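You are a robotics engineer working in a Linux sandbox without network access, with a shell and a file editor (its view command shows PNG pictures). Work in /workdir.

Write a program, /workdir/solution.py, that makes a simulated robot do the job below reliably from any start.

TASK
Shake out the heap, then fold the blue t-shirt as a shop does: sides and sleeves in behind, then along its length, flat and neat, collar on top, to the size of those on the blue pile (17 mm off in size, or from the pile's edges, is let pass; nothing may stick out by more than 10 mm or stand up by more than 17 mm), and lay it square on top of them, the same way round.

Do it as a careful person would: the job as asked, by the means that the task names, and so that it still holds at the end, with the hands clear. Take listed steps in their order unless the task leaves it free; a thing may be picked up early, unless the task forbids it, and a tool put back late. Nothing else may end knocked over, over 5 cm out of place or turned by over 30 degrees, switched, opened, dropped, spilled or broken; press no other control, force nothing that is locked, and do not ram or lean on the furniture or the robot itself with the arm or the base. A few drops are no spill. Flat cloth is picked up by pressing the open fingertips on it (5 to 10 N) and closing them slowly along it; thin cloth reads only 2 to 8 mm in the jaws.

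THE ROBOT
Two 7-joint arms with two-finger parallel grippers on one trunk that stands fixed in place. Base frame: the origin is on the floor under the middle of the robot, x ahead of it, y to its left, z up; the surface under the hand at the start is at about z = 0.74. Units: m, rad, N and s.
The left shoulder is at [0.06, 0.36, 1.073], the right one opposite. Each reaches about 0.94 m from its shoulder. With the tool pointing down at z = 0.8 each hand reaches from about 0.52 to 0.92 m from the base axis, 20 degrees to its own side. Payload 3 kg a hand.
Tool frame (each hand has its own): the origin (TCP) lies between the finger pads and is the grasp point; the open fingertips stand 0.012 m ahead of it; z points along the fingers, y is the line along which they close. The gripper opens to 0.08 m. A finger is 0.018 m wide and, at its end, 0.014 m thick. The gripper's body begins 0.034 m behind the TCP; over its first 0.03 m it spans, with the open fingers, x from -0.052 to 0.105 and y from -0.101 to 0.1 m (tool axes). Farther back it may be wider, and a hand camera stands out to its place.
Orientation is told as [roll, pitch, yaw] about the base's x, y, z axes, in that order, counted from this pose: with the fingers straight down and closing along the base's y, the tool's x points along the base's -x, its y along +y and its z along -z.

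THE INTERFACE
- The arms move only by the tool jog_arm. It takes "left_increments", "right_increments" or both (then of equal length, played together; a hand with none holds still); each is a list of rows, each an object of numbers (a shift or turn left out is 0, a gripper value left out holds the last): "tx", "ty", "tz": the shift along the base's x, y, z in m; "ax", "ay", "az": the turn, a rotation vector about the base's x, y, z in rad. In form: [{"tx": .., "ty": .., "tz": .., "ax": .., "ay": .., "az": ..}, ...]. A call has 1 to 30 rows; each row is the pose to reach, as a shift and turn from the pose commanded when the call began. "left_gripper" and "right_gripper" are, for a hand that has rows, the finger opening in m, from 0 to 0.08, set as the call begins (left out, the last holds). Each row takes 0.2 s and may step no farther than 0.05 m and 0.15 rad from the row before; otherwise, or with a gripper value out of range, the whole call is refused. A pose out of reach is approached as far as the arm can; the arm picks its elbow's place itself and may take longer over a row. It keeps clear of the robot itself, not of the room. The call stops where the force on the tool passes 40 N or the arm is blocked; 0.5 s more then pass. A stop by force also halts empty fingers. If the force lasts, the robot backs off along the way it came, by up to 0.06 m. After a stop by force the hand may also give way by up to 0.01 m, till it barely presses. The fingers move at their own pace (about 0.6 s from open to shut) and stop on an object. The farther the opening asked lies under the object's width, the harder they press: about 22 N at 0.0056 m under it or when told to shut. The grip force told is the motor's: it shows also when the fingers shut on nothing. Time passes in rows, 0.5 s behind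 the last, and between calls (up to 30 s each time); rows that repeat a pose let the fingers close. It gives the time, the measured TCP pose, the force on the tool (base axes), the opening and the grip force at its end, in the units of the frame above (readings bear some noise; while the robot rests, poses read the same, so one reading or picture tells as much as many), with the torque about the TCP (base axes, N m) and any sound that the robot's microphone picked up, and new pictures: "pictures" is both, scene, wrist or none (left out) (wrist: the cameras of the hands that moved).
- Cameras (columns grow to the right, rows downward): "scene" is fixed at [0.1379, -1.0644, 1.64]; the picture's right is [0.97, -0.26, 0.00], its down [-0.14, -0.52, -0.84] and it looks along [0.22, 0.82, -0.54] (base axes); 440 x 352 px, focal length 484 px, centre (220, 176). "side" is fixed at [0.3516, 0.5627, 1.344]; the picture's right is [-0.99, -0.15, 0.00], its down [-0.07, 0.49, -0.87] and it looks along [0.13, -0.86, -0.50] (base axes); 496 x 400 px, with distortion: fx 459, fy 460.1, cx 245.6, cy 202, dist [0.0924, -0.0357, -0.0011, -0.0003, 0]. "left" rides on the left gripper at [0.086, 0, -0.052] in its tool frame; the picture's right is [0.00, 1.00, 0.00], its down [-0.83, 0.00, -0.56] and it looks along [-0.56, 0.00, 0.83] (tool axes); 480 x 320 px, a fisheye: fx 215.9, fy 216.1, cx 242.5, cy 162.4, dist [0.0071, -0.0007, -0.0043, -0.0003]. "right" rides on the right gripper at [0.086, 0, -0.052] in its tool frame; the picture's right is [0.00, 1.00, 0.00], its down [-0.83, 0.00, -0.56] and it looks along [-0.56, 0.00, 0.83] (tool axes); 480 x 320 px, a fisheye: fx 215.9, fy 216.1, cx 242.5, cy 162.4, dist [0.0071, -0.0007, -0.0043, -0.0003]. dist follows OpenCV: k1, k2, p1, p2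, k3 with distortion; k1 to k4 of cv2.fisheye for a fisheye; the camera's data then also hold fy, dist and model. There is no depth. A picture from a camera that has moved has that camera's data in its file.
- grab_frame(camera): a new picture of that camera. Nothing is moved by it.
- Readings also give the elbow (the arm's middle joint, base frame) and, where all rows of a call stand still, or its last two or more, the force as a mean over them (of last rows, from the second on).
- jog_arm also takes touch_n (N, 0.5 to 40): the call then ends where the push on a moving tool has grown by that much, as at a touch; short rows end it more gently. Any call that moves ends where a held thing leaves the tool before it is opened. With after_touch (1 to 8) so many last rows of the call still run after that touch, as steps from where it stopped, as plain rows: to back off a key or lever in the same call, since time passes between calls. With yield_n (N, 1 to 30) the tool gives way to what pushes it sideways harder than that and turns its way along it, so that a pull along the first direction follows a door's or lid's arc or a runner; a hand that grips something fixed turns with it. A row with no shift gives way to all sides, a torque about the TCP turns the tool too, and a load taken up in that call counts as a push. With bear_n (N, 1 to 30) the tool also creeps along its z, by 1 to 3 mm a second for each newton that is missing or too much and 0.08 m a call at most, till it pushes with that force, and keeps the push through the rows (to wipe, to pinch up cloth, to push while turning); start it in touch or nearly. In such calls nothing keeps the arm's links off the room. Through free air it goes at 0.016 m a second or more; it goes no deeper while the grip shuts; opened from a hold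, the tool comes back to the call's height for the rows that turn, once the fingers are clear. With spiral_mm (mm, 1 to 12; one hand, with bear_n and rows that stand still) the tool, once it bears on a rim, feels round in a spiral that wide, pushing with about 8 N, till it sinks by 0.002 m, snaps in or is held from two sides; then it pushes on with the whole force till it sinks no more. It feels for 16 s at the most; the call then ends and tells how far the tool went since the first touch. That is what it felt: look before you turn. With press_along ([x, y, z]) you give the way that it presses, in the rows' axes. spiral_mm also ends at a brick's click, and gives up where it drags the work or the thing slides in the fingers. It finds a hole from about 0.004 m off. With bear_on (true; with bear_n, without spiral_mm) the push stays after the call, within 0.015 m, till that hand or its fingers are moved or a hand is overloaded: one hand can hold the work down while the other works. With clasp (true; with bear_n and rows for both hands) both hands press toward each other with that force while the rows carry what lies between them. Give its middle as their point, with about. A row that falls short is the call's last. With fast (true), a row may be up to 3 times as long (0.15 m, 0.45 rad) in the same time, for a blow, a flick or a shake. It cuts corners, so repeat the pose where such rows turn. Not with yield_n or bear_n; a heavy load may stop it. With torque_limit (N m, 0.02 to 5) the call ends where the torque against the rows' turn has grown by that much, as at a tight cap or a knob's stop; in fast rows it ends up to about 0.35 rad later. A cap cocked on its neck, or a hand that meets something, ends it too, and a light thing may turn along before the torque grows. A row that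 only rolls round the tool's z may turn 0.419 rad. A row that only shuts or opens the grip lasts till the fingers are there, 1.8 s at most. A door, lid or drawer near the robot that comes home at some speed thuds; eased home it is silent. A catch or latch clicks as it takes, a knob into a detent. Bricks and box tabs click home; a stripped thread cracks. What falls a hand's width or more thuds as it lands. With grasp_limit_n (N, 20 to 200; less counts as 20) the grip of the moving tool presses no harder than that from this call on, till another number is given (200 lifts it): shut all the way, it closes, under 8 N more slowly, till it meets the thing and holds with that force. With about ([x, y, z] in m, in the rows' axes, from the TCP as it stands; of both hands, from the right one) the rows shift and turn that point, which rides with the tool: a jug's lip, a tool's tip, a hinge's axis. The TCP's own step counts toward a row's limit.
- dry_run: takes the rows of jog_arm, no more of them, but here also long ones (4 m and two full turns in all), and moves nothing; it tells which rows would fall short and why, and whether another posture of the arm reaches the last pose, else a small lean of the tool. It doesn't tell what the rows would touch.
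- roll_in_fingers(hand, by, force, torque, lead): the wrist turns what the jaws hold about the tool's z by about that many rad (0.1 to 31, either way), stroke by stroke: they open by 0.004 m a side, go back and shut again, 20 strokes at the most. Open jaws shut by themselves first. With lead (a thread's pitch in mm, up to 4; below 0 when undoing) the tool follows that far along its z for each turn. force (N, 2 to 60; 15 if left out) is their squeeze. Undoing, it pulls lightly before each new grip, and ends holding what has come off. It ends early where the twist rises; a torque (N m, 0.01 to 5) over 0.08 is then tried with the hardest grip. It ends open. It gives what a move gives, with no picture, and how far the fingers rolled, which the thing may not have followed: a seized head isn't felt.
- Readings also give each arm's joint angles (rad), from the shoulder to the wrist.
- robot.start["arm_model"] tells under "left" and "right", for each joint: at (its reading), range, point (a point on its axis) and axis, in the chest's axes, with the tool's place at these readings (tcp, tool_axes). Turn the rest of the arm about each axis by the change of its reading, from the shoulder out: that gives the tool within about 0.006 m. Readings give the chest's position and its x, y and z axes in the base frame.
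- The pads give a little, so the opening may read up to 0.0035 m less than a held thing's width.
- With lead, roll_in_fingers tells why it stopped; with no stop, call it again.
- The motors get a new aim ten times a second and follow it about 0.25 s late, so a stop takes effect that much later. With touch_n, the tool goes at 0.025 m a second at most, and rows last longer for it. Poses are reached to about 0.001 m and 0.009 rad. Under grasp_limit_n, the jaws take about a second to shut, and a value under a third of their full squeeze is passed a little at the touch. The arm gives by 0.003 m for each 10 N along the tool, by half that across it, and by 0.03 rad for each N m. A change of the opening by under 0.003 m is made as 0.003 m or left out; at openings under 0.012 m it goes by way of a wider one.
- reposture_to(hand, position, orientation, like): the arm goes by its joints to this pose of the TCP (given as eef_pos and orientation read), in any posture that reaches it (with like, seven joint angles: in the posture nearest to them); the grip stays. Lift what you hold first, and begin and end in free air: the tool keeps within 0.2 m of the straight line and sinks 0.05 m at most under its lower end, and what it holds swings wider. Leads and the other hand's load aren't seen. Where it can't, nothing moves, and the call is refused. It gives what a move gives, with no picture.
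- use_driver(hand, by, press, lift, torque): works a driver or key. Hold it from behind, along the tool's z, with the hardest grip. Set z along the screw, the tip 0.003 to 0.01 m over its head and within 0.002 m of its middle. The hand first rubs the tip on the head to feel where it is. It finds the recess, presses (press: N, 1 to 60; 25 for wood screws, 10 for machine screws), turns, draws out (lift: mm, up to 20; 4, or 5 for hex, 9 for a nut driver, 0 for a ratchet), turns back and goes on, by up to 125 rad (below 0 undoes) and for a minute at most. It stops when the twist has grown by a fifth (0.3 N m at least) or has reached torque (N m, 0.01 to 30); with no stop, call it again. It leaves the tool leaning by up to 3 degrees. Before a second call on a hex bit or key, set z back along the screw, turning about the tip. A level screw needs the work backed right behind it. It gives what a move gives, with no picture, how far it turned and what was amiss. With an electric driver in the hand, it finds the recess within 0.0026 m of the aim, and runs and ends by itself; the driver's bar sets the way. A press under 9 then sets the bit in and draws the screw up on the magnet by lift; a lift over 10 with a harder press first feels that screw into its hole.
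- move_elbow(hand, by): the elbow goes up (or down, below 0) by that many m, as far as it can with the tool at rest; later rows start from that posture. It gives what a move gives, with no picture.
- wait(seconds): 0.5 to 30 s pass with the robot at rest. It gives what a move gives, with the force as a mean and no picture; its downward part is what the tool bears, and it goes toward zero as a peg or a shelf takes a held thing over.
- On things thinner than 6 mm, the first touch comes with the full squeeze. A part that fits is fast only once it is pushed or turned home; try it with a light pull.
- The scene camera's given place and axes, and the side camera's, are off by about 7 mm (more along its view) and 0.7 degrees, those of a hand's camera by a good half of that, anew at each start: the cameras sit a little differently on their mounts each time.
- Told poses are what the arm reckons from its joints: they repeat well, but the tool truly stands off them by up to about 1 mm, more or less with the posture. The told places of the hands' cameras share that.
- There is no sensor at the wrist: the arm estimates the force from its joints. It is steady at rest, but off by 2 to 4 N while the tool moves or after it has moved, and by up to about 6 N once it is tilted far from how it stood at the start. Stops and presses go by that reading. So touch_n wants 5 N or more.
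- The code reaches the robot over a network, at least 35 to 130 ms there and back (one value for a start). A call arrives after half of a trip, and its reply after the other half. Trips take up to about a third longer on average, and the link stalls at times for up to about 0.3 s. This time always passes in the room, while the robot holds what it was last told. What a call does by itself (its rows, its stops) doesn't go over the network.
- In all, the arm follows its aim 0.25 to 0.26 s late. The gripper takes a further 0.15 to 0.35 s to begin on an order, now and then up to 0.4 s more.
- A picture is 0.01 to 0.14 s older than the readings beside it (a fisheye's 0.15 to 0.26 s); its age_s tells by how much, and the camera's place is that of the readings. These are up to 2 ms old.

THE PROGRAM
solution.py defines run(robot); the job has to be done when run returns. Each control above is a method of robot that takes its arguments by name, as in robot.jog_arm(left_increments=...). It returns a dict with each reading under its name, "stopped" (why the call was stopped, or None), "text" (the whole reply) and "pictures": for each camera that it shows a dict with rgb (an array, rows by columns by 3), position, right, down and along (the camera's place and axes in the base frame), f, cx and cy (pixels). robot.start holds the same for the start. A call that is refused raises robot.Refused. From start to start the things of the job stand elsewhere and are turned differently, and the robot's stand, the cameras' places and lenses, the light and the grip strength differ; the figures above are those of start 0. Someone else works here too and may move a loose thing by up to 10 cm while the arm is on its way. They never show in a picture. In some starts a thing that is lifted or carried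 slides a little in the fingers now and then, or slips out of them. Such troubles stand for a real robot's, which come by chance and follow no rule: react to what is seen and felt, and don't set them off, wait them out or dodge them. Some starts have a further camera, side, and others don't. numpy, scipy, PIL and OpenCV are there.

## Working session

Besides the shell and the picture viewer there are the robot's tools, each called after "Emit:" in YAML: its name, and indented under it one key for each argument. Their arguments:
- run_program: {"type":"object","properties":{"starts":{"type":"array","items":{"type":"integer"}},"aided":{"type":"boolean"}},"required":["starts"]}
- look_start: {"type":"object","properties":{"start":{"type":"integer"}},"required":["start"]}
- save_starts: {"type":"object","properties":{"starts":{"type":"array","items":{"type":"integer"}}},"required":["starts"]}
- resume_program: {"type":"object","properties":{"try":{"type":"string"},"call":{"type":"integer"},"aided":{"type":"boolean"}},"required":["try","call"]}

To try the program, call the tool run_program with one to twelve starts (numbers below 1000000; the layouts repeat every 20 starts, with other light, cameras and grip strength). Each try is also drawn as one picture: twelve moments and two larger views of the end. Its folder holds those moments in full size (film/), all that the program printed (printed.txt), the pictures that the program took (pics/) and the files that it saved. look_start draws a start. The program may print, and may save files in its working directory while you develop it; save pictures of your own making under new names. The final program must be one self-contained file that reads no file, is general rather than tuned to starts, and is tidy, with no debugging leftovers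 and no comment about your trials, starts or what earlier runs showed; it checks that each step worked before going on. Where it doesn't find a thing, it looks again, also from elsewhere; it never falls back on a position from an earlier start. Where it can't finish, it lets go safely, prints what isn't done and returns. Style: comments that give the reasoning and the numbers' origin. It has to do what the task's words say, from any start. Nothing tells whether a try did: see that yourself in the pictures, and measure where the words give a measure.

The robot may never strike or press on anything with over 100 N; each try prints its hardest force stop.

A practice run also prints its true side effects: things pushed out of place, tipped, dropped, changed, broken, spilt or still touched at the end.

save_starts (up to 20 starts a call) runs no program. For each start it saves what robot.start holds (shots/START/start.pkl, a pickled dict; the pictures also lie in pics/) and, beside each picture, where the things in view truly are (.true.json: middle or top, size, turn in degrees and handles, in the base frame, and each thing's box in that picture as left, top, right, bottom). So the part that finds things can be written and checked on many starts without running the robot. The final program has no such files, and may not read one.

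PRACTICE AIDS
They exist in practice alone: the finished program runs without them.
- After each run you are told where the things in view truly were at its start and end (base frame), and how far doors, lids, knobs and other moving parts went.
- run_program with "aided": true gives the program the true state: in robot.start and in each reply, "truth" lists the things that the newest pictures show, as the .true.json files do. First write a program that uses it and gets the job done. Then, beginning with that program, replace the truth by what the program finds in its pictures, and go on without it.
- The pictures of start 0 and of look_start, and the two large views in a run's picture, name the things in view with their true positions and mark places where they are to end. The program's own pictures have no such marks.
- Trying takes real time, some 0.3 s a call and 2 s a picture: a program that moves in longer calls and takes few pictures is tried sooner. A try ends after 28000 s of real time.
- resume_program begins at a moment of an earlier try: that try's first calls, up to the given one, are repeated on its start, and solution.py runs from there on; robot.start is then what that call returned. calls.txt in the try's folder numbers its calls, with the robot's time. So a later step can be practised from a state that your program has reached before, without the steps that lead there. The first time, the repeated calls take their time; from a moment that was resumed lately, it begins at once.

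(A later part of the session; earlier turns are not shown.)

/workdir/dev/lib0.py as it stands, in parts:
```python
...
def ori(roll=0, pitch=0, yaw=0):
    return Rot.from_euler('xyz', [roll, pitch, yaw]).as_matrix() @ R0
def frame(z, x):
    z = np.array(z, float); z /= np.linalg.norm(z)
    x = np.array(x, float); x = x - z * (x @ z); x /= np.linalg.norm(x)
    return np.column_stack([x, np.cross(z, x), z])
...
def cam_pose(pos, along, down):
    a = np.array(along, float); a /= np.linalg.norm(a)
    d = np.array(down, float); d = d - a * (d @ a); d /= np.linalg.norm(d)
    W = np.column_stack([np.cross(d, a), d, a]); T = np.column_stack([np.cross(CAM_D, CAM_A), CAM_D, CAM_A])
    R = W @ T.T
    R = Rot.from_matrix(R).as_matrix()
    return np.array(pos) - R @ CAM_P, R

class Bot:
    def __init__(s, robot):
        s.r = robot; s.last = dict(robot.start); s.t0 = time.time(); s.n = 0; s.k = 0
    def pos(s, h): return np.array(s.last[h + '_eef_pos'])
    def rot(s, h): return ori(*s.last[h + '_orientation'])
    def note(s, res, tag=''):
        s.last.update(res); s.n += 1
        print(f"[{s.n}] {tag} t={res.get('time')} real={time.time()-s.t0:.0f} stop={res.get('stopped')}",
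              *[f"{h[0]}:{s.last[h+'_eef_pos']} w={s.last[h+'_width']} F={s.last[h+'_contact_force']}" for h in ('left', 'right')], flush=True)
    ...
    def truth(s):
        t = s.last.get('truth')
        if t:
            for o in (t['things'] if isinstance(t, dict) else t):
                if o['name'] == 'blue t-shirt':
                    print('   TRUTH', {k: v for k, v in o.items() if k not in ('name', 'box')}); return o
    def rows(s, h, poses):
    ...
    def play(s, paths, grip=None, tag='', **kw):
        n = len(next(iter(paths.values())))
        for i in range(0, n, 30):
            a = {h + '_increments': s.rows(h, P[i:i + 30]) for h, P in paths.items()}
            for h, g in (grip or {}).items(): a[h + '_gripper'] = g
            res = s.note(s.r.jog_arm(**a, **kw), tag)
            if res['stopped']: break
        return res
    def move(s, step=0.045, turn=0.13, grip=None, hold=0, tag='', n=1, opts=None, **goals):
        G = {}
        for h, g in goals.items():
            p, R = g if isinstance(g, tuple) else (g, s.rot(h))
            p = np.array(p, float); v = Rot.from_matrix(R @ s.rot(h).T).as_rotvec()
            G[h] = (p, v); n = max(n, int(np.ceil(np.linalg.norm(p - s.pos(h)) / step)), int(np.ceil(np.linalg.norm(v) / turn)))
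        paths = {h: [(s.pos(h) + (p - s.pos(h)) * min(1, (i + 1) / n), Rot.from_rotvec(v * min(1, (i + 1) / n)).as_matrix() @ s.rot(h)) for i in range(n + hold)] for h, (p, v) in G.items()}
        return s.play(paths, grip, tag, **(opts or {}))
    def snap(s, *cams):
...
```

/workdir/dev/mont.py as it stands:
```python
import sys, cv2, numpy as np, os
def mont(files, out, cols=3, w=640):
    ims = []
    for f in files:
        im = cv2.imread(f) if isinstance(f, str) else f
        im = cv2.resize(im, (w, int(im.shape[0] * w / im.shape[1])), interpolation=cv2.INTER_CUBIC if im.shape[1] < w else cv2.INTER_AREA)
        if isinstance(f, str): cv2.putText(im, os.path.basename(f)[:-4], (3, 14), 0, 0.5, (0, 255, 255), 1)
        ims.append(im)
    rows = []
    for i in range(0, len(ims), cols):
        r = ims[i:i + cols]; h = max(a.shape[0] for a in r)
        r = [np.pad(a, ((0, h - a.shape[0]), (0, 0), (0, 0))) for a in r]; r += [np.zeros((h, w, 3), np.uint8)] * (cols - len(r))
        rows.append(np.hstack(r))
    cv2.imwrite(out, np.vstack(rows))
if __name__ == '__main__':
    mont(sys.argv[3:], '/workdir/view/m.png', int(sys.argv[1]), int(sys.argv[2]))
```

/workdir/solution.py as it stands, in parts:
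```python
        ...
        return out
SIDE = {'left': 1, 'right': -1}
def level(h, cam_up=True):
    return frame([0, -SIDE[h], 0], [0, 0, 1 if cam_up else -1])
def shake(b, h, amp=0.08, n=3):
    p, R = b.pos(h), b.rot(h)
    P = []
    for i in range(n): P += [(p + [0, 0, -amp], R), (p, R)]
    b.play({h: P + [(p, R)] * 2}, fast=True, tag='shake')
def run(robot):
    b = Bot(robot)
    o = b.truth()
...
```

Emit:
run_program:
  starts: [0,1,3,5]
  aided: true

```text
start 0: the program ran to its end; ended at 35 s after 22 calls; force stops 0; side effects: party tee is still touched; picture: runs/004_start0/film.png
truly, at the start (base frame, m): blue t-shirt middle [0.42, -0.087, 0.774], its own corners (two of the hem, then the upper outer ends) [[0.409, -0.12, 0.741], [0.398, -0.063, 0.742], [0.411, 0.026, 0.741], [0.463, -0.14, 0.741]], the middle of its top edge [0.415, -0.062, 0.797], 18% lying open; folded blue t-shirt middle [0.438, -0.314, 0.771], turned -75.0 degrees; icing bottle middle [0.548, -0.59, 0.791], turned -90.0 degrees; icing bottle middle [0.468, -0.59, 0.791], turned -90.0 degrees; folded blue t-shirt middle [0.448, -0.302, 0.75], turned -77.0 degrees; icing bottle middle [0.388, -0.59, 0.791], turned -90.0 degrees; grass nozzle middle [0.498, -0.66, 0.756], turned -90.0 degrees; star nozzle middle [0.438, -0.66, 0.759], turned -90.0 degrees; washing basket middle [0.773, -0.37, 0.777], turned -90.0 degrees; round nozzle middle [0.378, -0.66, 0.758], turned -90.0 degrees
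truly, at the end (base frame, m): blue t-shirt middle [0.568, -0.018, 1.209], its own corners (two of the hem, then the upper outer ends) [[0.545, -0.046, 1.435], [0.559, -0.074, 1.205], [0.53, -0.025, 0.982], [0.577, -0.074, 1.156]], the middle of its top edge [0.574, -0.012, 1.058], 11% lying open; striped tea towel middle [0.607, 0.504, 0.767], its own corners [[0.62, 0.646, 0.766], [0.542, 0.504, 0.745], [0.688, 0.402, 0.747], [0.677, 0.488, 0.745]], 20% lying open; small dropper bottle middle [0.348, 0.411, 0.773], turned -65.0 degrees; towel tray middle [0.593, 0.495, 0.752], turned -90.0 degrees; small dropper bottle middle [0.308, 0.369, 0.773], turned -115.0 degrees; colour holder middle [0.418, 0.495, 0.753], turned -90.0 degrees; small dropper bottle middle [0.348, 0.495, 0.773], turned -115.0 degrees; small dropper bottle middle [0.308, 0.453, 0.773], turned -90.0 degrees; small dropper bottle middle [0.308, 0.537, 0.773], turned -65.0 degrees; small dropper bottle middle [0.348, 0.579, 0.773], turned -90.0 degrees
05, 0.094, 1.344]], 'top_z': 1.402, 'own_corners': [[0.559, -0.012, 1.037], [0.597, 0.028, 1.082], [0.523, 0.059, 1.216], [0.617, 0.074, 1.171]], 'lies_open': 0.11, 'neck': [0.537, 0.052, 1.355]}
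[12]  t=22.5 real=205 stop=None l:[0.5502, 0.1005, 1.3003] w=0.0047 F=[0.3, -1.6, -1.5] r:[0.5502, -0.2, 1.2999] w=0.0025 F=[-0.9, 4.1, -1.5]
[14] snap ('scene', 'side') t=22.5 real=210
   TRUTH {'centre': [0.56, 0.008, 1.233], 'corners': [[0.47, 0.13, 1.267], [0.549, -0.22, 1.3], [0.573, -0.206, 1.312], [0.579, 0.117, 1.237]], 'top_z': 1.334, 'own_corners': [[0.555, -0.214, 1.285], [0.572, -0.088, 1.075], [0.527, 0.113, 1.148], [0.587, 0.034, 1.108]], 'lies_open': 0.17, 'neck': [0.537, 0.102, 1.286]}
[15]  t=23.9 real=224 stop=None l:[0.5499, 0.0999, 1.3001] w=0.08 F=[0.8, -0.8, -1.3] r:[0.55, -0.2005, 1.2999] w=0.0025 F=[-0.6, 4.3, -0.8]
[16]  t=27.9 real=258 stop=None l:[0.5504, 0.2996, 1.0511] w=0.08 F=[3.4, 1.2, -0.7] r:[0.5502, -0.0299, 1.4508] w=0.0025 F=[-0.9, 1.2, -1.7]
[17] shake t=30.1 real=278 stop=None l:[0.5501, 0.2997, 1.0501] w=0.08 F=[1.3, 2.5, -1.5] r:[0.5496, -0.0302, 1.45] w=0.0025 F=[-0.3, 1.5, -2.7]
[18] snap ('left',) t=30.1 real=280
   TRUTH {'centre': [0.555, -0.012, 1.211], 'corners': [[0.467, -0.056, 1.184], [0.572, -0.075, 1.213], [0.648, -0.001, 1.157], [0.56, 0.068, 1.034]], 'top_z': 1.471, 'own_corners': [[0.555, -0.043, 1.436], [0.582, -0.063, 1.207], [0.534, -0.043, 0.985], [0.6, -0.045, 1.158]], 'lies_open': 0.11, 'neck': [0.553, -0.004, 1.061]}
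[19]  t=32.0 real=300 stop=None l:[0.5503, 0.2999, 1.05] w=0.08 F=[2.3, 1.9, -2.4] r:[0.5502, -0.0294, 1.4505] w=0.0025 F=[-0.2, 2.0, 0.4]
[20] snap ('left',) t=32.0 real=302
   TRUTH {'centre': [0.543, -0.008, 1.211], 'corners': [[0.48, 0.035, 1.028], [0.508, -0.098, 1.182], [0.603, -0.034, 1.214], [0.601, 0.066, 1.156]], 'top_z': 1.471, 'own_corners': [[0.563, -0.038, 1.437], [0.598, -0.028, 1.207], [0.547, -0.048, 0.984], [0.6, 0.001, 1.158]], 'lies_open': 0.11, 'neck': [0.535, -0.005, 1.059]}
[21]  t=34.8 real=328 stop=None l:[0.5503, 0.2994, 1.0501] w=0.08 F=[1.6, 1.2, -0.7] r:[0.5502, -0.0304, 1.4495] w=0.0027 F=[0.0, 0.6, -4.5]
[22] snap ('left',) t=34.8 real=330
   TRUTH {'centre': [0.568, -0.018, 1.209], 'corners': [[0.47, 0.0, 1.182], [0.543, -0.077, 1.211], [0.643, -0.07, 1.153], [0.61, 0.046, 1.026]], 'top_z': 1.469, 'own_corners': [[0.545, -0.046, 1.435], [0.558, -0.074, 1.205], [0.53, -0.025, 0.982], [0.578, -0.075, 1.156]], 'lies_open': 0.11, 'neck': [0.574, -0.012, 1.058]}

start 1: the program ran to its end; ended at 42 s after 22 calls; force stops 0; side effects: party tee is still touched; picture: runs/004_start1/film.png
truly, at the start (base frame, m): blue t-shirt middle [0.464, -0.082, 0.776], its own corners (two of the hem, then the upper outer ends) [[0.529, -0.083, 0.742], [0.469, -0.088, 0.741], [0.427, 0.013, 0.741], [0.517, -0.158, 0.746]], the middle of its top edge [0.376, -0.081, 0.75], 19% lying open; folded blue t-shirt middle [0.46, -0.351, 0.771], turned -90.0 degrees; folded blue t-shirt middle [0.47, -0.348, 0.75], turned -93.0 degrees; icing bottle middle [0.518, -0.59, 0.791], turned -90.0 degrees; icing bottle middle [0.598, -0.59, 0.791], turned -90.0 degrees; icing bottle middle [0.438, -0.59, 0.791], turned -90.0 degrees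; washing basket middle [0.785, -0.333, 0.777], turned -93.0 degrees; small dropper bottle middle [0.358, 0.369, 0.773], turned -115.0 degrees; small dropper bottle middle [0.398, 0.411, 0.773], turned -65.0 degrees
truly, at the end (base frame, m): blue t-shirt middle [0.569, 0.0, 1.275], its own corners (two of the hem, then the upper outer ends) [[0.547, -0.033, 1.436], [0.519, -0.085, 1.183], [0.543, 0.028, 1.03], [0.549, -0.049, 1.433]], the middle of its top edge [0.513, -0.058, 1.276], 10% lying open; small dropper bottle middle [0.398, 0.411, 0.773], turned -65.0 degrees; small dropper bottle middle [0.358, 0.369, 0.773], turned -115.0 degrees; striped tea towel middle [0.657, 0.504, 0.767], its own corners [[0.67, 0.646, 0.766], [0.592, 0.504, 0.745], [0.738, 0.402, 0.747], [0.727, 0.488, 0.745]], 20% lying open; colour holder middle [0.468, 0.495, 0.753], turned -90.0 degrees; towel tray middle [0.643, 0.495, 0.752], turned -90.0 degrees; small dropper bottle middle [0.398, 0.495, 0.773], turned -115.0 degrees; small dropper bottle middle [0.358, 0.453, 0.773], turned -90.0 degrees; small dropper bottle middle [0.358, 0.537, 0.773], turned -65.0 degrees; small dropper bottle middle [0.398, 0.579, 0.773], turned -90.0 degrees
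, 'top_z': 1.407, 'own_corners': [[0.592, 0.049, 1.166], [0.588, 0.037, 1.271], [0.507, 0.078, 1.2], [0.602, 0.068, 1.151]], 'lies_open': 0.11, 'neck': [0.503, -0.002, 1.241]}
[12]  t=28.2 real=305 stop=None l:[0.5466, 0.0878, 1.3016] w=0.0116 F=[-2.4, -29.6, 2.0] r:[0.5472, -0.1833, 1.2985] w=0.0043 F=[5.1, 30.9, -1.6]
[14] snap ('scene', 'side') t=28.2 real=312
   TRUTH {'centre': [0.535, -0.001, 1.273], 'corners': [[0.489, 0.109, 1.286], [0.545, -0.197, 1.309], [0.568, -0.196, 1.277], [0.567, 0.096, 1.317]], 'top_z': 1.335, 'own_corners': [[0.546, -0.19, 1.285], [0.538, -0.009, 1.279], [0.514, 0.009, 1.156], [0.56, -0.199, 1.284]], 'lies_open': 0.19, 'neck': [0.482, -0.012, 1.212]}
[15]  t=30.8 real=343 stop=None l:[0.5465, 0.0879, 1.302] w=0.0799 F=[-1.6, 0.9, 0.2] r:[0.5497, -0.1995, 1.3002] w=0.0043 F=[4.6, 1.3, 1.2]
[16]  t=34.8 real=379 stop=None l:[0.5538, 0.3122, 1.0488] w=0.0799 F=[-1.7, -1.0, -0.2] r:[0.55, -0.0305, 1.4506] w=0.0043 F=[4.9, 2.4, -0.9]
[17] shake t=37.0 real=396 stop=None l:[0.5533, 0.3123, 1.0488] w=0.0799 F=[-2.3, -1.2, -0.7] r:[0.5499, -0.0306, 1.4511] w=0.0043 F=[3.8, 2.2, 0.3]
[18] snap ('left',) t=37.0 real=399
   TRUTH {'centre': [0.546, 0.006, 1.277], 'corners': [[0.523, 0.076, 1.057], [0.515, -0.085, 1.224], [0.569, -0.085, 1.183], [0.587, 0.062, 1.169]], 'top_z': 1.472, 'own_corners': [[0.549, -0.036, 1.437], [0.561, -0.091, 1.184], [0.51, 0.015, 1.032], [0.562, -0.046, 1.435]], 'lies_open': 0.1, 'neck': [0.529, -0.074, 1.277]}
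[19]  t=39.1 real=417 stop=None l:[0.5535, 0.3124, 1.0487] w=0.0799 F=[-1.5, -1.9, -0.3] r:[0.5503, -0.0297, 1.4495] w=0.0043 F=[4.4, 0.7, -0.2]
[20] snap ('left',) t=39.1 real=419
   TRUTH {'centre': [0.523, -0.004, 1.276], 'corners': [[0.459, -0.005, 1.034], [0.56, -0.09, 1.222], [0.6, -0.053, 1.18], [0.503, 0.066, 1.148]], 'top_z': 1.471, 'own_corners': [[0.553, -0.035, 1.436], [0.599, -0.063, 1.181], [0.484, -0.018, 1.031], [0.568, -0.036, 1.433]], 'lies_open': 0.1, 'neck': [0.566, -0.072, 1.275]}
[21]  t=42.2 real=446 stop=None l:[0.5533, 0.3122, 1.0488] w=0.0799 F=[-2.3, -0.9, -1.2] r:[0.5506, -0.0303, 1.4499] w=0.0043 F=[4.4, 1.5, 2.1]
[22] snap ('left',) t=42.2 real=449
   TRUTH {'centre': [0.569, 0.0, 1.275], 'corners': [[0.494, -0.057, 1.224], [0.517, -0.085, 1.183], [0.637, 0.006, 1.212], [0.609, 0.07, 1.062]], 'top_z': 1.47, 'own_corners': [[0.547, -0.033, 1.437], [0.517, -0.085, 1.183], [0.545, 0.028, 1.03], [0.549, -0.049, 1.433]], 'lies_open': 0.1, 'neck': [0.513, -0.057, 1.276]}

start 3: the program ran to its end; ended at 41 s after 22 calls; force stops 0; side effects: party tee is still touched; picture: runs/004_start3/film.png
truly, at the start (base frame, m): blue t-shirt middle [0.512, -0.063, 0.774], its own corners (two of the hem, then the upper outer ends) [[0.523, -0.029, 0.741], [0.534, -0.087, 0.742], [0.521, -0.175, 0.741], [0.469, -0.01, 0.741]], the middle of its top edge [0.517, -0.087, 0.797], 18% lying open; folded blue t-shirt middle [0.572, -0.302, 0.771], turned -102.0 degrees; folded blue t-shirt middle [0.581, -0.304, 0.75], turned -104.0 degrees; icing bottle middle [0.568, -0.59, 0.791], turned -90.0 degrees; icing bottle middle [0.648, -0.59, 0.791], turned -90.0 degrees; icing bottle middle [0.488, -0.59, 0.791], turned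 -90.0 degrees; washing basket middle [0.859, -0.371, 0.777], turned -92.0 degrees; small dropper bottle middle [0.408, 0.369, 0.773], turned -115.0 degrees; small dropper bottle middle [0.448, 0.411, 0.773], turned -65.0 degrees
truly, at the end (base frame, m): blue t-shirt middle [0.564, -0.005, 1.207], its own corners (two of the hem, then the upper outer ends) [[0.56, -0.02, 1.435], [0.529, -0.051, 1.221], [0.601, 0.055, 0.992], [0.511, -0.017, 1.145]], the middle of its top edge [0.557, -0.05, 1.035], 11% lying open; small dropper bottle middle [0.448, 0.411, 0.773], turned -65.0 degrees; small dropper bottle middle [0.408, 0.369, 0.773], turned -115.0 degrees; small dropper bottle middle [0.408, 0.453, 0.773], turned -90.0 degrees; small dropper bottle middle [0.448, 0.495, 0.773], turned -115.0 degrees; colour holder middle [0.518, 0.495, 0.753], turned -90.0 degrees; striped tea towel middle [0.707, 0.504, 0.767], its own corners [[0.72, 0.646, 0.766], [0.642, 0.504, 0.745], [0.788, 0.402, 0.747], [0.777, 0.488, 0.745]], 20% lying open; towel tray middle [0.693, 0.495, 0.752], turned -90.0 degrees
25, 0.14, 1.059]], 'top_z': 1.402, 'own_corners': [[0.528, 0.125, 1.039], [0.502, 0.09, 1.085], [0.577, 0.034, 1.216], [0.483, 0.029, 1.17]], 'lies_open': 0.11, 'neck': [0.557, 0.049, 1.36]}
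[12]  t=27.2 real=248 stop=None l:[0.5502, 0.1, 1.2998] w=0.0047 F=[-0.3, -2.0, 1.9] r:[0.5507, -0.1996, 1.2997] w=0.0031 F=[0.4, 1.6, -2.1]
[14] snap ('scene', 'side') t=27.2 real=252
   TRUTH {'centre': [0.538, 0.001, 1.263], 'corners': [[0.55, -0.211, 1.306], [0.55, -0.211, 1.306], [0.63, 0.086, 1.256], [0.525, 0.12, 1.297]], 'top_z': 1.332, 'own_corners': [[0.551, -0.186, 1.286], [0.523, -0.152, 1.237], [0.585, 0.026, 1.175], [0.494, -0.037, 1.157]], 'lies_open': 0.21, 'neck': [0.557, 0.099, 1.29]}
[15]  t=29.3 real=276 stop=None l:[0.55, 0.0999, 1.2996] w=0.0796 F=[-0.2, -1.1, 1.8] r:[0.5498, -0.2001, 1.2997] w=0.0031 F=[1.5, -0.8, -1.6]
[16]  t=33.3 real=312 stop=None l:[0.5494, 0.3, 1.0508] w=0.0796 F=[-1.8, -1.1, 1.7] r:[0.5502, -0.03, 1.4508] w=0.0031 F=[0.0, 0.0, -1.2]
[17] shake t=35.5 real=330 stop=None l:[0.5499, 0.3006, 1.0498] w=0.0796 F=[-2.0, 0.3, 0.3] r:[0.5503, -0.0296, 1.4507] w=0.0031 F=[-0.2, 0.9, -0.4]
[18] snap ('left',) t=35.5 real=332
   TRUTH {'centre': [0.545, -0.003, 1.21], 'corners': [[0.459, 0.003, 1.131], [0.554, -0.066, 1.23], [0.627, -0.004, 1.189], [0.538, 0.074, 1.012]], 'top_z': 1.47, 'own_corners': [[0.551, -0.016, 1.437], [0.548, -0.06, 1.223], [0.525, 0.064, 0.995], [0.519, -0.047, 1.147]], 'lies_open': 0.1, 'neck': [0.577, -0.036, 1.038]}
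[19]  t=37.5 real=347 stop=None l:[0.5496, 0.3004, 1.05] w=0.0796 F=[-2.8, -0.3, 0.3] r:[0.5491, -0.0312, 1.4503] w=0.0031 F=[1.1, 0.1, 1.2]
[20] snap ('left',) t=37.5 real=349
   TRUTH {'centre': [0.529, -0.015, 1.208], 'corners': [[0.459, -0.066, 1.131], [0.578, -0.059, 1.229], [0.593, 0.036, 1.187], [0.472, 0.038, 1.01]], 'top_z': 1.469, 'own_corners': [[0.542, -0.02, 1.436], [0.569, -0.058, 1.222], [0.469, 0.022, 0.994], [0.538, -0.068, 1.147]], 'lies_open': 0.1, 'neck': [0.576, -0.023, 1.036]}
[21]  t=40.6 real=370 stop=None l:[0.5501, 0.3006, 1.0501] w=0.0796 F=[-2.9, -0.3, 0.6] r:[0.5513, -0.0291, 1.449] w=0.0027 F=[0.1, -0.2, -3.3]
[22] snap ('left',) t=40.6 real=373
   TRUTH {'centre': [0.563, -0.005, 1.207], 'corners': [[0.508, 0.062, 1.131], [0.528, -0.06, 1.228], [0.622, -0.063, 1.186], [0.618, 0.051, 1.01]], 'top_z': 1.469, 'own_corners': [[0.56, -0.02, 1.435], [0.528, -0.051, 1.222], [0.602, 0.055, 0.993], [0.512, -0.016, 1.145]], 'lies_open': 0.11, 'neck': [0.556, -0.05, 1.035]}

start 5: the program ran to its end; ended at 39 s after 22 calls; force stops 0; side effects: none; picture: runs/004_start5/film.png
truly, at the start (base frame, m): blue t-shirt middle [0.418, -0.068, 0.776], its own corners (two of the hem, then the upper outer ends) [[0.353, -0.067, 0.742], [0.413, -0.062, 0.741], [0.455, -0.163, 0.741], [0.365, 0.008, 0.746]], the middle of its top edge [0.506, -0.069, 0.75], 19% lying open; folded blue t-shirt middle [0.421, -0.369, 0.771], turned -80.0 degrees; folded blue t-shirt middle [0.432, -0.357, 0.75], turned -83.0 degrees; washing basket middle [0.757, -0.34, 0.777], turned -84.0 degrees; icing bottle middle [0.548, -0.59, 0.791], turned -90.0 degrees; icing bottle middle [0.468, -0.59, 0.791], turned -90.0 degrees
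truly, at the end (base frame, m): blue t-shirt middle [0.583, 0.115, 0.768], its own corners (two of the hem, then the upper outer ends) [[0.532, 0.055, 0.741], [0.54, 0.135, 0.769], [0.604, 0.063, 0.741], [0.453, 0.089, 0.746]], the middle of its top edge [0.638, 0.168, 0.742], 23% lying open; striped tea towel middle [0.607, 0.504, 0.767], its own corners [[0.62, 0.646, 0.766], [0.542, 0.504, 0.745], [0.688, 0.402, 0.747], [0.677, 0.488, 0.745]], 20% lying open; small dropper bottle middle [0.348, 0.411, 0.773], turned -65.0 degrees; towel tray middle [0.593, 0.495, 0.752], turned -90.0 degrees; small dropper bottle middle [0.308, 0.369, 0.773], turned -115.0 degrees; colour holder middle [0.418, 0.495, 0.753], turned -90.0 degrees; small dropper bottle middle [0.348, 0.495, 0.773], turned -115.0 degrees; small dropper bottle middle [0.308, 0.453, 0.773], turned -90.0 degrees; small dropper bottle middle [0.308, 0.537, 0.773], turned -65.0 degrees; small dropper bottle middle [0.348, 0.579, 0.773], turned -90.0 degrees
0.081, 1.281], [0.59, 0.029, 1.195], [0.487, 0.094, 1.159]], 'lies_open': 0.12, 'neck': [0.598, 0.091, 1.235]}
[12]  t=26.1 real=292 stop=stopped in row 6 (right hand): the held thing left the tool; the commanded pose is now the measured one l:[0.5504, 0.1, 1.3008] w=0.0085 F=[-0.6, 0.1, -0.5] r:[0.5499, -0.2004, 1.3005] w=0.0005 F=[-0.7, 0.6, 2.7]
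[14] snap ('scene', 'side') t=26.1 real=295
   TRUTH {'centre': [0.548, 0.097, 1.214], 'corners': [[0.478, 0.125, 1.101], [0.472, 0.04, 1.148], [0.64, 0.079, 1.206], [0.603, 0.147, 1.214]], 'top_z': 1.338, 'own_corners': [[0.523, 0.099, 1.077], [0.501, 0.117, 1.206], [0.586, 0.079, 1.124], [0.478, 0.096, 1.078]], 'lies_open': 0.11, 'neck': [0.597, 0.136, 1.162]}
[15]  t=27.8 real=317 stop=None l:[0.5505, 0.1, 1.3003] w=0.08 F=[-0.6, 0.4, -0.1] r:[0.5499, -0.2004, 1.3005] w=0.0005 F=[-0.6, 0.6, 2.7]
[16]  t=31.7 real=331 stop=None l:[0.5501, 0.3007, 1.0505] w=0.08 F=[0.2, -1.3, 0.4] r:[0.5504, -0.0295, 1.4502] w=0.0005 F=[0.5, -0.1, 3.3]
[17] shake t=33.9 real=334 stop=None l:[0.5497, 0.3002, 1.0502] w=0.08 F=[-0.3, -1.1, 0.0] r:[0.5499, -0.0298, 1.4499] w=0.0005 F=[0.1, 0.8, 2.8]
[18] snap ('left',) t=33.9 real=335
   TRUTH {'centre': [0.583, 0.115, 0.768], 'corners': [[0.418, 0.097, 0.744], [0.525, 0.006, 0.769], [0.704, 0.116, 0.764], [0.621, 0.194, 0.775]], 'top_z': 0.822, 'own_corners': [[0.532, 0.055, 0.741], [0.54, 0.135, 0.769], [0.604, 0.063, 0.741], [0.453, 0.089, 0.746]], 'lies_open': 0.23, 'neck': [0.638, 0.168, 0.742]}
[19]  t=35.7 real=338 stop=None l:[0.5492, 0.2999, 1.0506] w=0.08 F=[-0.7, -0.8, -0.3] r:[0.549, -0.0302, 1.4513] w=0.0005 F=[0.5, 0.7, 4.1]
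[20] snap ('left',) t=35.7 real=339
   TRUTH {'centre': [0.583, 0.115, 0.768], 'corners': [[0.418, 0.097, 0.744], [0.525, 0.006, 0.769], [0.704, 0.116, 0.764], [0.621, 0.194, 0.775]], 'top_z': 0.822, 'own_corners': [[0.532, 0.055, 0.741], [0.54, 0.135, 0.769], [0.604, 0.063, 0.741], [0.453, 0.089, 0.746]], 'lies_open': 0.23, 'neck': [0.638, 0.168, 0.742]}
[21]  t=38.5 real=343 stop=None l:[0.5495, 0.2999, 1.0503] w=0.08 F=[-0.7, -0.3, -0.1] r:[0.5514, -0.0301, 1.4489] w=0.0005 F=[-0.9, 0.0, 1.1]
[22] snap ('left',) t=38.5 real=345
   TRUTH {'centre': [0.583, 0.115, 0.768], 'corners': [[0.418, 0.097, 0.744], [0.525, 0.006, 0.769], [0.704, 0.116, 0.764], [0.621, 0.194, 0.775]], 'top_z': 0.822, 'own_corners': [[0.532, 0.055, 0.741], [0.54, 0.135, 0.769], [0.604, 0.063, 0.741], [0.453, 0.089, 0.746]], 'lies_open': 0.23, 'neck': [0.638, 0.168, 0.742]}
```

```bash
cd /workdir; ls runs/004_start0/pics/*.png | xargs -n1 basename | tr '\n' ' '; python3 dev/mont.py 4 480 $(for s in 0 1 3; do ls runs/004_start$s/pics/*_{left,right}.png | sort | sed -n '3p;6,8p'; done)
```

```text
000_left.png 000_right.png 000_scene.png 000_side.png 008_right.png 011_right.png 014_right.png 017_scene.png 018_side.png 023_left.png 025_left.png 028_left.png 
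```

View /workdir/view/m.png

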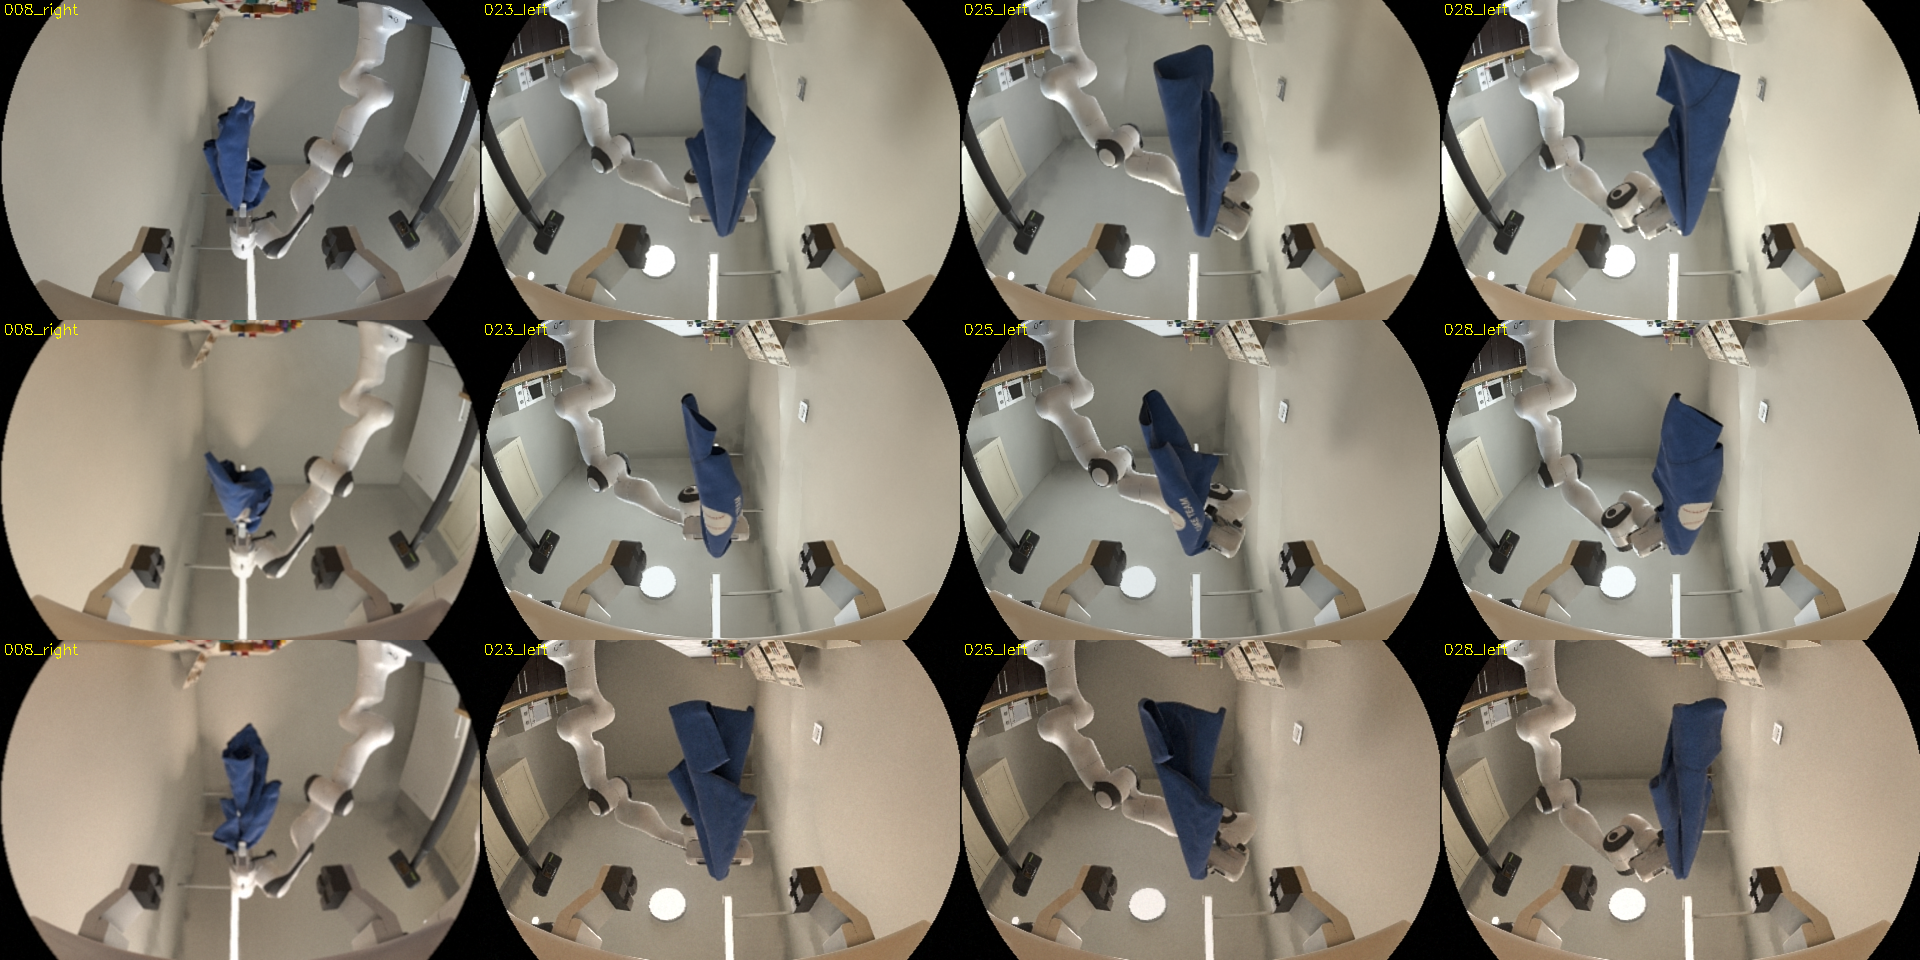

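```bash
cd /workdir; python3 - <<'EOF'
s=open('dev/lib0.py').read()
s=s.replace("class Bot:","LOG = open('log.txt', 'w')\ndef log(*a, **k): print(*a, file=LOG, flush=True)\nclass Bot:").replace("        print(","        log(").replace("print('   TRUTH'","log('   TRUTH'")
s+='''
SIDE = {'left': 1, 'right': -1}
def level(h, cam_up=False):
    return frame([0, -SIDE[h], 0], [0, 0, 1 if cam_up else -1])
def shake(b, hands, amp=(0, 0, -0.08), n=3):
    P = {h: [(b.pos(h) + np.array(amp), b.rot(h)), (b.pos(h), b.rot(h))] * n + [(b.pos(h), b.rot(h))] for h in hands}
    b.play(P, fast=True, tag='shake')
def look(b, h, x, y, z=1.15, tilt=0.15):
    return cam_pose([x, y, z], [tilt, 0, -1], [1, 0, 0])
'''
open('dev/lib0.py','w').write(s)
EOF
cat > dev/e3.py <<'EOF'
def run(robot):
    b = Bot(robot)
    b.snap('left')
    o = b.truth()
    pts = np.array(o['own_corners']); g = pts[np.argmin(pts[:, 2])] + [0, 0, 0.015]
    b.move(left=g + [0, 0.12, 0])
    b.move(left=g + [0, -0.005, 0])
    b.move(left=b.pos('left'), grip={'left': 0})
    b.snap('left')
    b.move(left=([0.42, 0.25, 1.15], ori(-0.5,0,0)), right=([0.42, -0.15, 1.15], ori(0.5,0,0)))
    b.move(left=[0.42, 0.28, 1.15], right=[0.42, -0.18, 1.15], step=0.01, opts=dict(touch_n=6))
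    shake(b, ['left', 'right'])
    b.snap('left', 'right', 'side')
    yl, yr = b.pos('left')[1], b.pos('right')[1]
    b.move(left=[0.40, yl, 1.04], right=[0.40, yr, 1.04])
    b.move(left=[0.72, yl, 0.78], right=[0.72, yr, 0.78], step=0.04)
    b.snap('side')
    b.move(left=b.pos('left'), right=b.pos('right'), grip={'left': 0.05, 'right': 0.05})
    b.move(left=b.pos('left') + [0, 0.03, 0.08], right=b.pos('right') + [0, -0.03, 0.08])
    b.move(left=look(b, 'left', 0.5, 0.1), right=([0.55, -0.35, 1.05], ori()))
    b.snap('left', 'side')
EOF
cat dev/lib0.py dev/e3.py > solution.py
```

```text
(no output)
```

Emit:
resume_program:
  try: "004_start0"
  call: 18
  aided: true

```text
start 0: the program ran to its end; ended at 54 s after 19 calls; force stops 1, the hardest at 40 N; side effects: none; picture: runs/005_start0/film.png
truly, at the start (base frame, m): blue t-shirt middle [0.42, -0.087, 0.774], its own corners (two of the hem, then the upper outer ends) [[0.409, -0.12, 0.741], [0.398, -0.063, 0.742], [0.411, 0.026, 0.741], [0.463, -0.14, 0.741]], the middle of its top edge [0.415, -0.062, 0.797], 18% lying open; folded blue t-shirt middle [0.438, -0.314, 0.771], turned -75.0 degrees; icing bottle middle [0.548, -0.59, 0.791], turned -90.0 degrees; icing bottle middle [0.468, -0.59, 0.791], turned -90.0 degrees; folded blue t-shirt middle [0.448, -0.302, 0.75], turned -77.0 degrees; icing bottle middle [0.388, -0.59, 0.791], turned -90.0 degrees; grass nozzle middle [0.498, -0.66, 0.756], turned -90.0 degrees; star nozzle middle [0.438, -0.66, 0.759], turned -90.0 degrees; washing basket middle [0.773, -0.37, 0.777], turned -90.0 degrees; round nozzle middle [0.378, -0.66, 0.758], turned -90.0 degrees
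truly, at the end (base frame, m): blue t-shirt middle [0.64, 0.05, 0.746], its own corners (two of the hem, then the upper outer ends) [[0.71, -0.228, 0.748], [0.545, 0.024, 0.759], [0.66, 0.281, 0.752], [0.456, -0.041, 0.75]], the middle of its top edge [0.561, 0.19, 0.743], 58% lying open; folded blue t-shirt middle [0.438, -0.314, 0.771], turned -75.0 degrees; folded blue t-shirt middle [0.448, -0.302, 0.75], turned -77.0 degrees; icing bottle middle [0.548, -0.59, 0.791], turned -90.0 degrees; icing bottle middle [0.468, -0.59, 0.791], turned -90.0 degrees; washing basket middle [0.783, -0.383, 0.777], turned -88.0 degrees; icing bottle middle [0.388, -0.59, 0.791], turned -90.0 degrees; grass nozzle middle [0.498, -0.66, 0.756], turned -90.0 degrees; star nozzle middle [0.438, -0.66, 0.759], turned -90.0 degrees
truly, parts that move: light switch rocker turns from -7 (shut) to 7 (open) degrees: 7 at the start, 7 to 7 on the way, 7 at the end
```

```bash
cd /workdir; ls runs; ls runs/005*/ runs/005*/pics; cut -c1-260 runs/005*/log.txt
```

```text
002_start3
003_start0
004_start0
004_start1
004_start3
004_start5
005_start0
runs/005_start0/:
calls.txt
film
film.png
log.txt
pics
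printed.txt
solution.py

runs/005_start0/pics:
024_left.json
024_left.png
025_left.json
025_left.png
030_left.json
030_left.png
035_left.json
035_left.png
036_right.json
036_right.png
037_side.json
037_side.png
041_side.json
041_side.png
046_left.json
046_left.png
047_side.json
047_side.png
[1] snap ('left',) t=30.1 real=2
   TRUTH {'centre': [0.556, -0.011, 1.211], 'corners': [[0.469, -0.055, 1.183], [0.583, -0.072, 1.215], [0.647, -0.002, 1.156], [0.541, 0.061, 1.028]], 'top_z': 1.471, 'own_corners': [[0.555, -0.043, 1.436], [0.583, -0.064, 1.208], [0.534, -0.043, 0.985], [0.5
   TRUTH {'centre': [0.556, -0.011, 1.211], 'corners': [[0.469, -0.055, 1.183], [0.583, -0.072, 1.215], [0.647, -0.002, 1.156], [0.541, 0.061, 1.028]], 'top_z': 1.471, 'own_corners': [[0.555, -0.043, 1.436], [0.583, -0.064, 1.208], [0.534, -0.043, 0.985], [0.5
[2]  t=31.9 real=14 stop=None l:[0.5342, 0.0767, 1.0004] w=0.08 F=[1.3, 2.0, -1.8] r:[0.5496, -0.0302, 1.4504] w=0.0025 F=[-0.5, 4.6, -0.8]
[3]  t=33.1 real=22 stop=None l:[0.5343, -0.0467, 0.9997] w=0.08 F=[1.3, 2.1, -1.0] r:[0.5498, -0.0296, 1.45] w=0.0025 F=[-0.5, 1.7, 0.8]
[4]  t=35.3 real=38 stop=None l:[0.5337, -0.0478, 0.9994] w=0.0035 F=[2.5, 1.8, -1.5] r:[0.5498, -0.03, 1.45] w=0.0025 F=[-1.4, 1.7, 0.4]
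[5] snap ('left',) t=35.3 real=40
   TRUTH {'centre': [0.559, -0.016, 1.211], 'corners': [[0.471, -0.055, 1.182], [0.575, -0.075, 1.214], [0.648, 0.006, 1.156], [0.575, 0.04, 1.086]], 'top_z': 1.471, 'own_corners': [[0.556, -0.043, 1.436], [0.586, -0.064, 1.208], [0.533, -0.043, 0.984], [0.604
[6]  t=39.7 real=76 stop=None l:[0.4205, 0.2495, 1.1497] w=0.0035 F=[0.2, 1.0, -1.3] r:[0.4202, -0.1495, 1.1502] w=0.0025 F=[-1.7, 1.9, -2.0]
[7]  t=42.2 real=99 stop=None l:[0.4193, 0.2807, 1.1502] w=0.0035 F=[0.4, -2.5, -2.2] r:[0.4204, -0.18, 1.1502] w=0.0025 F=[-0.6, 3.5, -1.6]
[8] shake t=44.3 real=116 stop=None l:[0.4197, 0.2806, 1.1503] w=0.0035 F=[0.0, 0.2, -1.2] r:[0.4199, -0.1802, 1.1506] w=0.0025 F=[-0.8, 1.3, -1.7]
[11] snap ('left', 'right', 'side') t=44.3 real=122
   TRUTH {'centre': [0.441, 0.061, 1.055], 'corners': [[0.405, 0.282, 1.155], [0.407, -0.191, 1.156], [0.434, -0.192, 1.146], [0.45, 0.286, 1.15]], 'top_z': 1.166, 'own_corners': [[0.407, -0.191, 1.156], [0.423, 0.027, 0.95], [0.405, 0.282, 1.155], [0.432, -0.
[12]  t=45.8 real=132 stop=None l:[0.3999, 0.2804, 1.0399] w=0.0035 F=[0.2, -0.4, -1.0] r:[0.4003, -0.1805, 1.0393] w=0.0025 F=[-0.1, 1.9, -2.0]
[13]  t=48.4 real=155 stop=stopped in row 11 (right hand): the force on the tool passed its limit at 40 N (the readings are from after the stop); the commanded pose is now the measured one l:[0.6588, 0.2793, 0.8273] w=0.0032 F=[1.2, -0.5, -2.4] r:[0.6615, -0.1
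[14] snap ('side',) t=48.4 real=157
   TRUTH {'centre': [0.634, 0.06, 0.769], 'corners': [[0.462, -0.055, 0.742], [0.674, -0.193, 0.824], [0.688, 0.286, 0.825], [0.58, 0.246, 0.742]], 'top_z': 0.844, 'own_corners': [[0.648, -0.192, 0.835], [0.546, 0.027, 0.758], [0.644, 0.281, 0.83], [0.459, -0.
[15]  t=50.2 real=174 stop=None l:[0.6582, 0.2806, 0.8297] w=0.0498 F=[0.5, 0.2, -1.7] r:[0.6585, -0.1807, 0.8292] w=0.05 F=[-0.8, 2.1, -2.6]
[16]  t=51.4 real=181 stop=None l:[0.6576, 0.31, 0.9101] w=0.0498 F=[1.7, -0.1, -1.5] r:[0.6584, -0.21, 0.9093] w=0.05 F=[-1.2, 1.4, 0.3]
[17]  t=53.4 real=185 stop=None l:[0.5554, 0.1003, 1.066] w=0.0498 F=[0.2, 0.1, -1.9] r:[0.5497, -0.3511, 1.05] w=0.05 F=[-0.2, 0.8, -2.2]
[19] snap ('left', 'side') t=53.4 real=187
   TRUTH {'centre': [0.64, 0.05, 0.746], 'corners': [[0.585, 0.239, 0.742], [0.459, -0.054, 0.742], [0.719, -0.225, 0.747], [0.726, 0.281, 0.744]], 'top_z': 0.773, 'own_corners': [[0.71, -0.228, 0.748], [0.545, 0.024, 0.759], [0.66, 0.281, 0.752], [0.456, -0.0
```

```bash
cd /workdir; R=runs/005_start0/pics; python3 dev/mont.py 3 600 $R/035_left.png $R/036_right.png $R/037_side.png $R/041_side.png $R/046_left.png $R/047_side.png
```

```text
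(no output)
```

View /workdir/view/m.png

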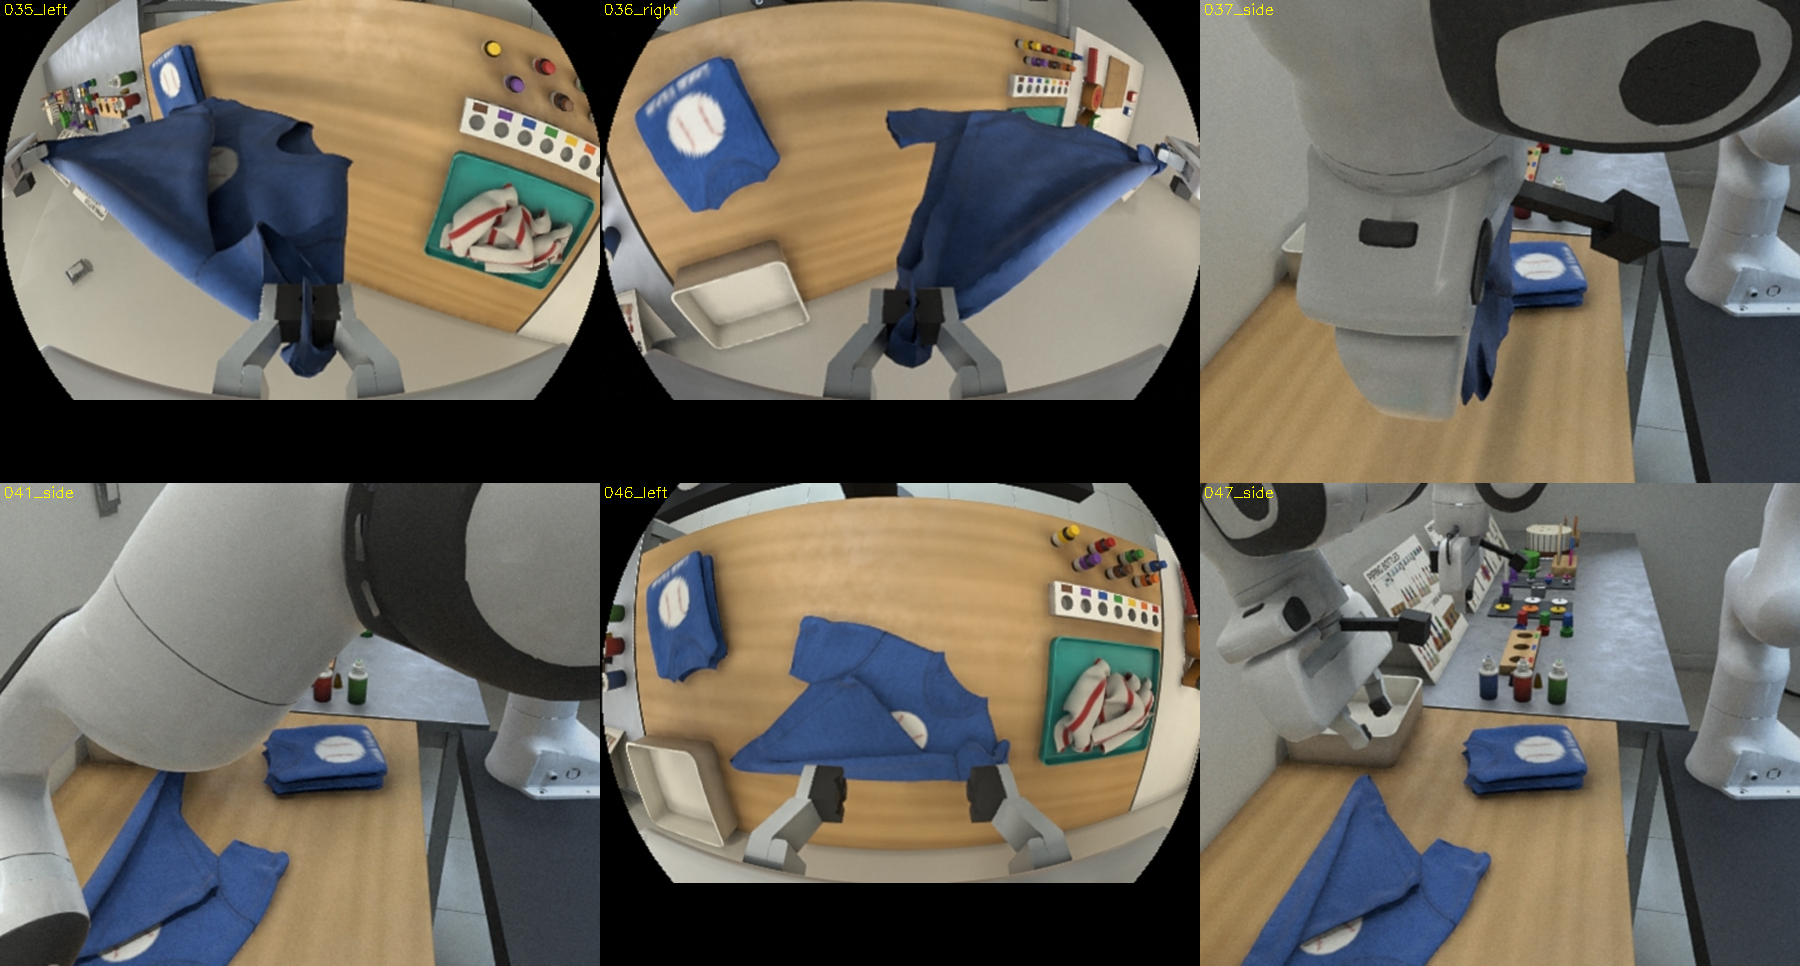

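```bash
cd /workdir; tail -3 runs/005_start0/calls.txt; cat >> dev/lib0.py <<'EOF'
TABLE = 0.74
def yaw_for(h, d, lo=None):
    """hand yaw whose closing line lies along d"""
    a = np.arctan2(d[1], d[0]) - np.pi / 2
    mid = -0.6 * SIDE[h] if lo is None else lo
    return (a - mid + np.pi / 2) % np.pi - np.pi / 2 + mid
def pinch(b, G, opening=0.04, force=7, z=TABLE):
    b.move(**{h: ([p[0], p[1], z + 0.07], ori(0, 0, a)) for h, (p, a) in G.items()}, grip={h: opening for h in G})
    b.move(**{h: ([p[0], p[1], z + 0.019], ori(0, 0, a)) for h, (p, a) in G.items()}, step=0.03)
    b.move(**{h: b.pos(h) for h in G}, hold=2, opts=dict(bear_n=force), tag='bear')
    b.snap(*G)
    b.move(**{h: b.pos(h) for h in G}, hold=2, grip={h: 0 for h in G}, opts=dict(bear_n=force, grasp_limit_n=60), tag='shut')
    b.snap(*G)
EOF
cat > dev/e4.py <<'EOF'
def unit(v): v = np.array(v, float); return v / np.linalg.norm(v)
def run(robot):
    b = Bot(robot)
    b.snap('left')
    o = b.truth()
    A, C, B, D = [np.array(p[:2]) for p in o['own_corners']]; N = np.array(o['neck'][:2])
    u = unit(N - D); v = np.array([u[1], -u[0]])
    w = unit(N - B)
    pinch(b, {'right': (D + 0.012 * u + 0.015 * v, yaw_for('right', u)), 'left': (B + 0.012 * w, yaw_for('left', w))})
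    b.move(left=b.pos('left') + [0, 0, 0.05], right=b.pos('right') + [0, 0, 0.05])
    b.snap('left', 'right')
    b.move(left=([0.45, 0.27, 1.2], ori(0,0,0)), right=([0.45, -0.15, 1.2], ori(0,0,0)))
    b.move(left=[0.45, 0.30, 1.2], right=[0.45, -0.18, 1.2], step=0.01, opts=dict(touch_n=6))
    shake(b, ['left', 'right'])
    b.snap('left', 'right', 'side')
    yl, yr = b.pos('left')[1], b.pos('right')[1]
    b.move(left=[0.33, yl, 1.05], right=[0.33, yr, 1.05])
    b.move(left=[0.68, yl, 0.77], right=[0.68, yr, 0.77], step=0.04)
    b.snap('side')
    b.move(left=b.pos('left'), right=b.pos('right'), grip={'left': 0.05, 'right': 0.05})
    b.move(left=b.pos('left') + [0, 0.0, 0.08], right=b.pos('right') + [0, -0.0, 0.08])
    b.move(left=look(b, 'left', 0.5, 0.06, 1.2), right=([0.55, -0.35, 1.05], ori()), grip={'left': 0.08})
    b.snap('left', 'side')
EOF
cat dev/lib0.py dev/e4.py > solution.py
```

```text
35 53.4 s jog_arm
36 53.5 s grab_frame
37 53.5 s grab_frame
```

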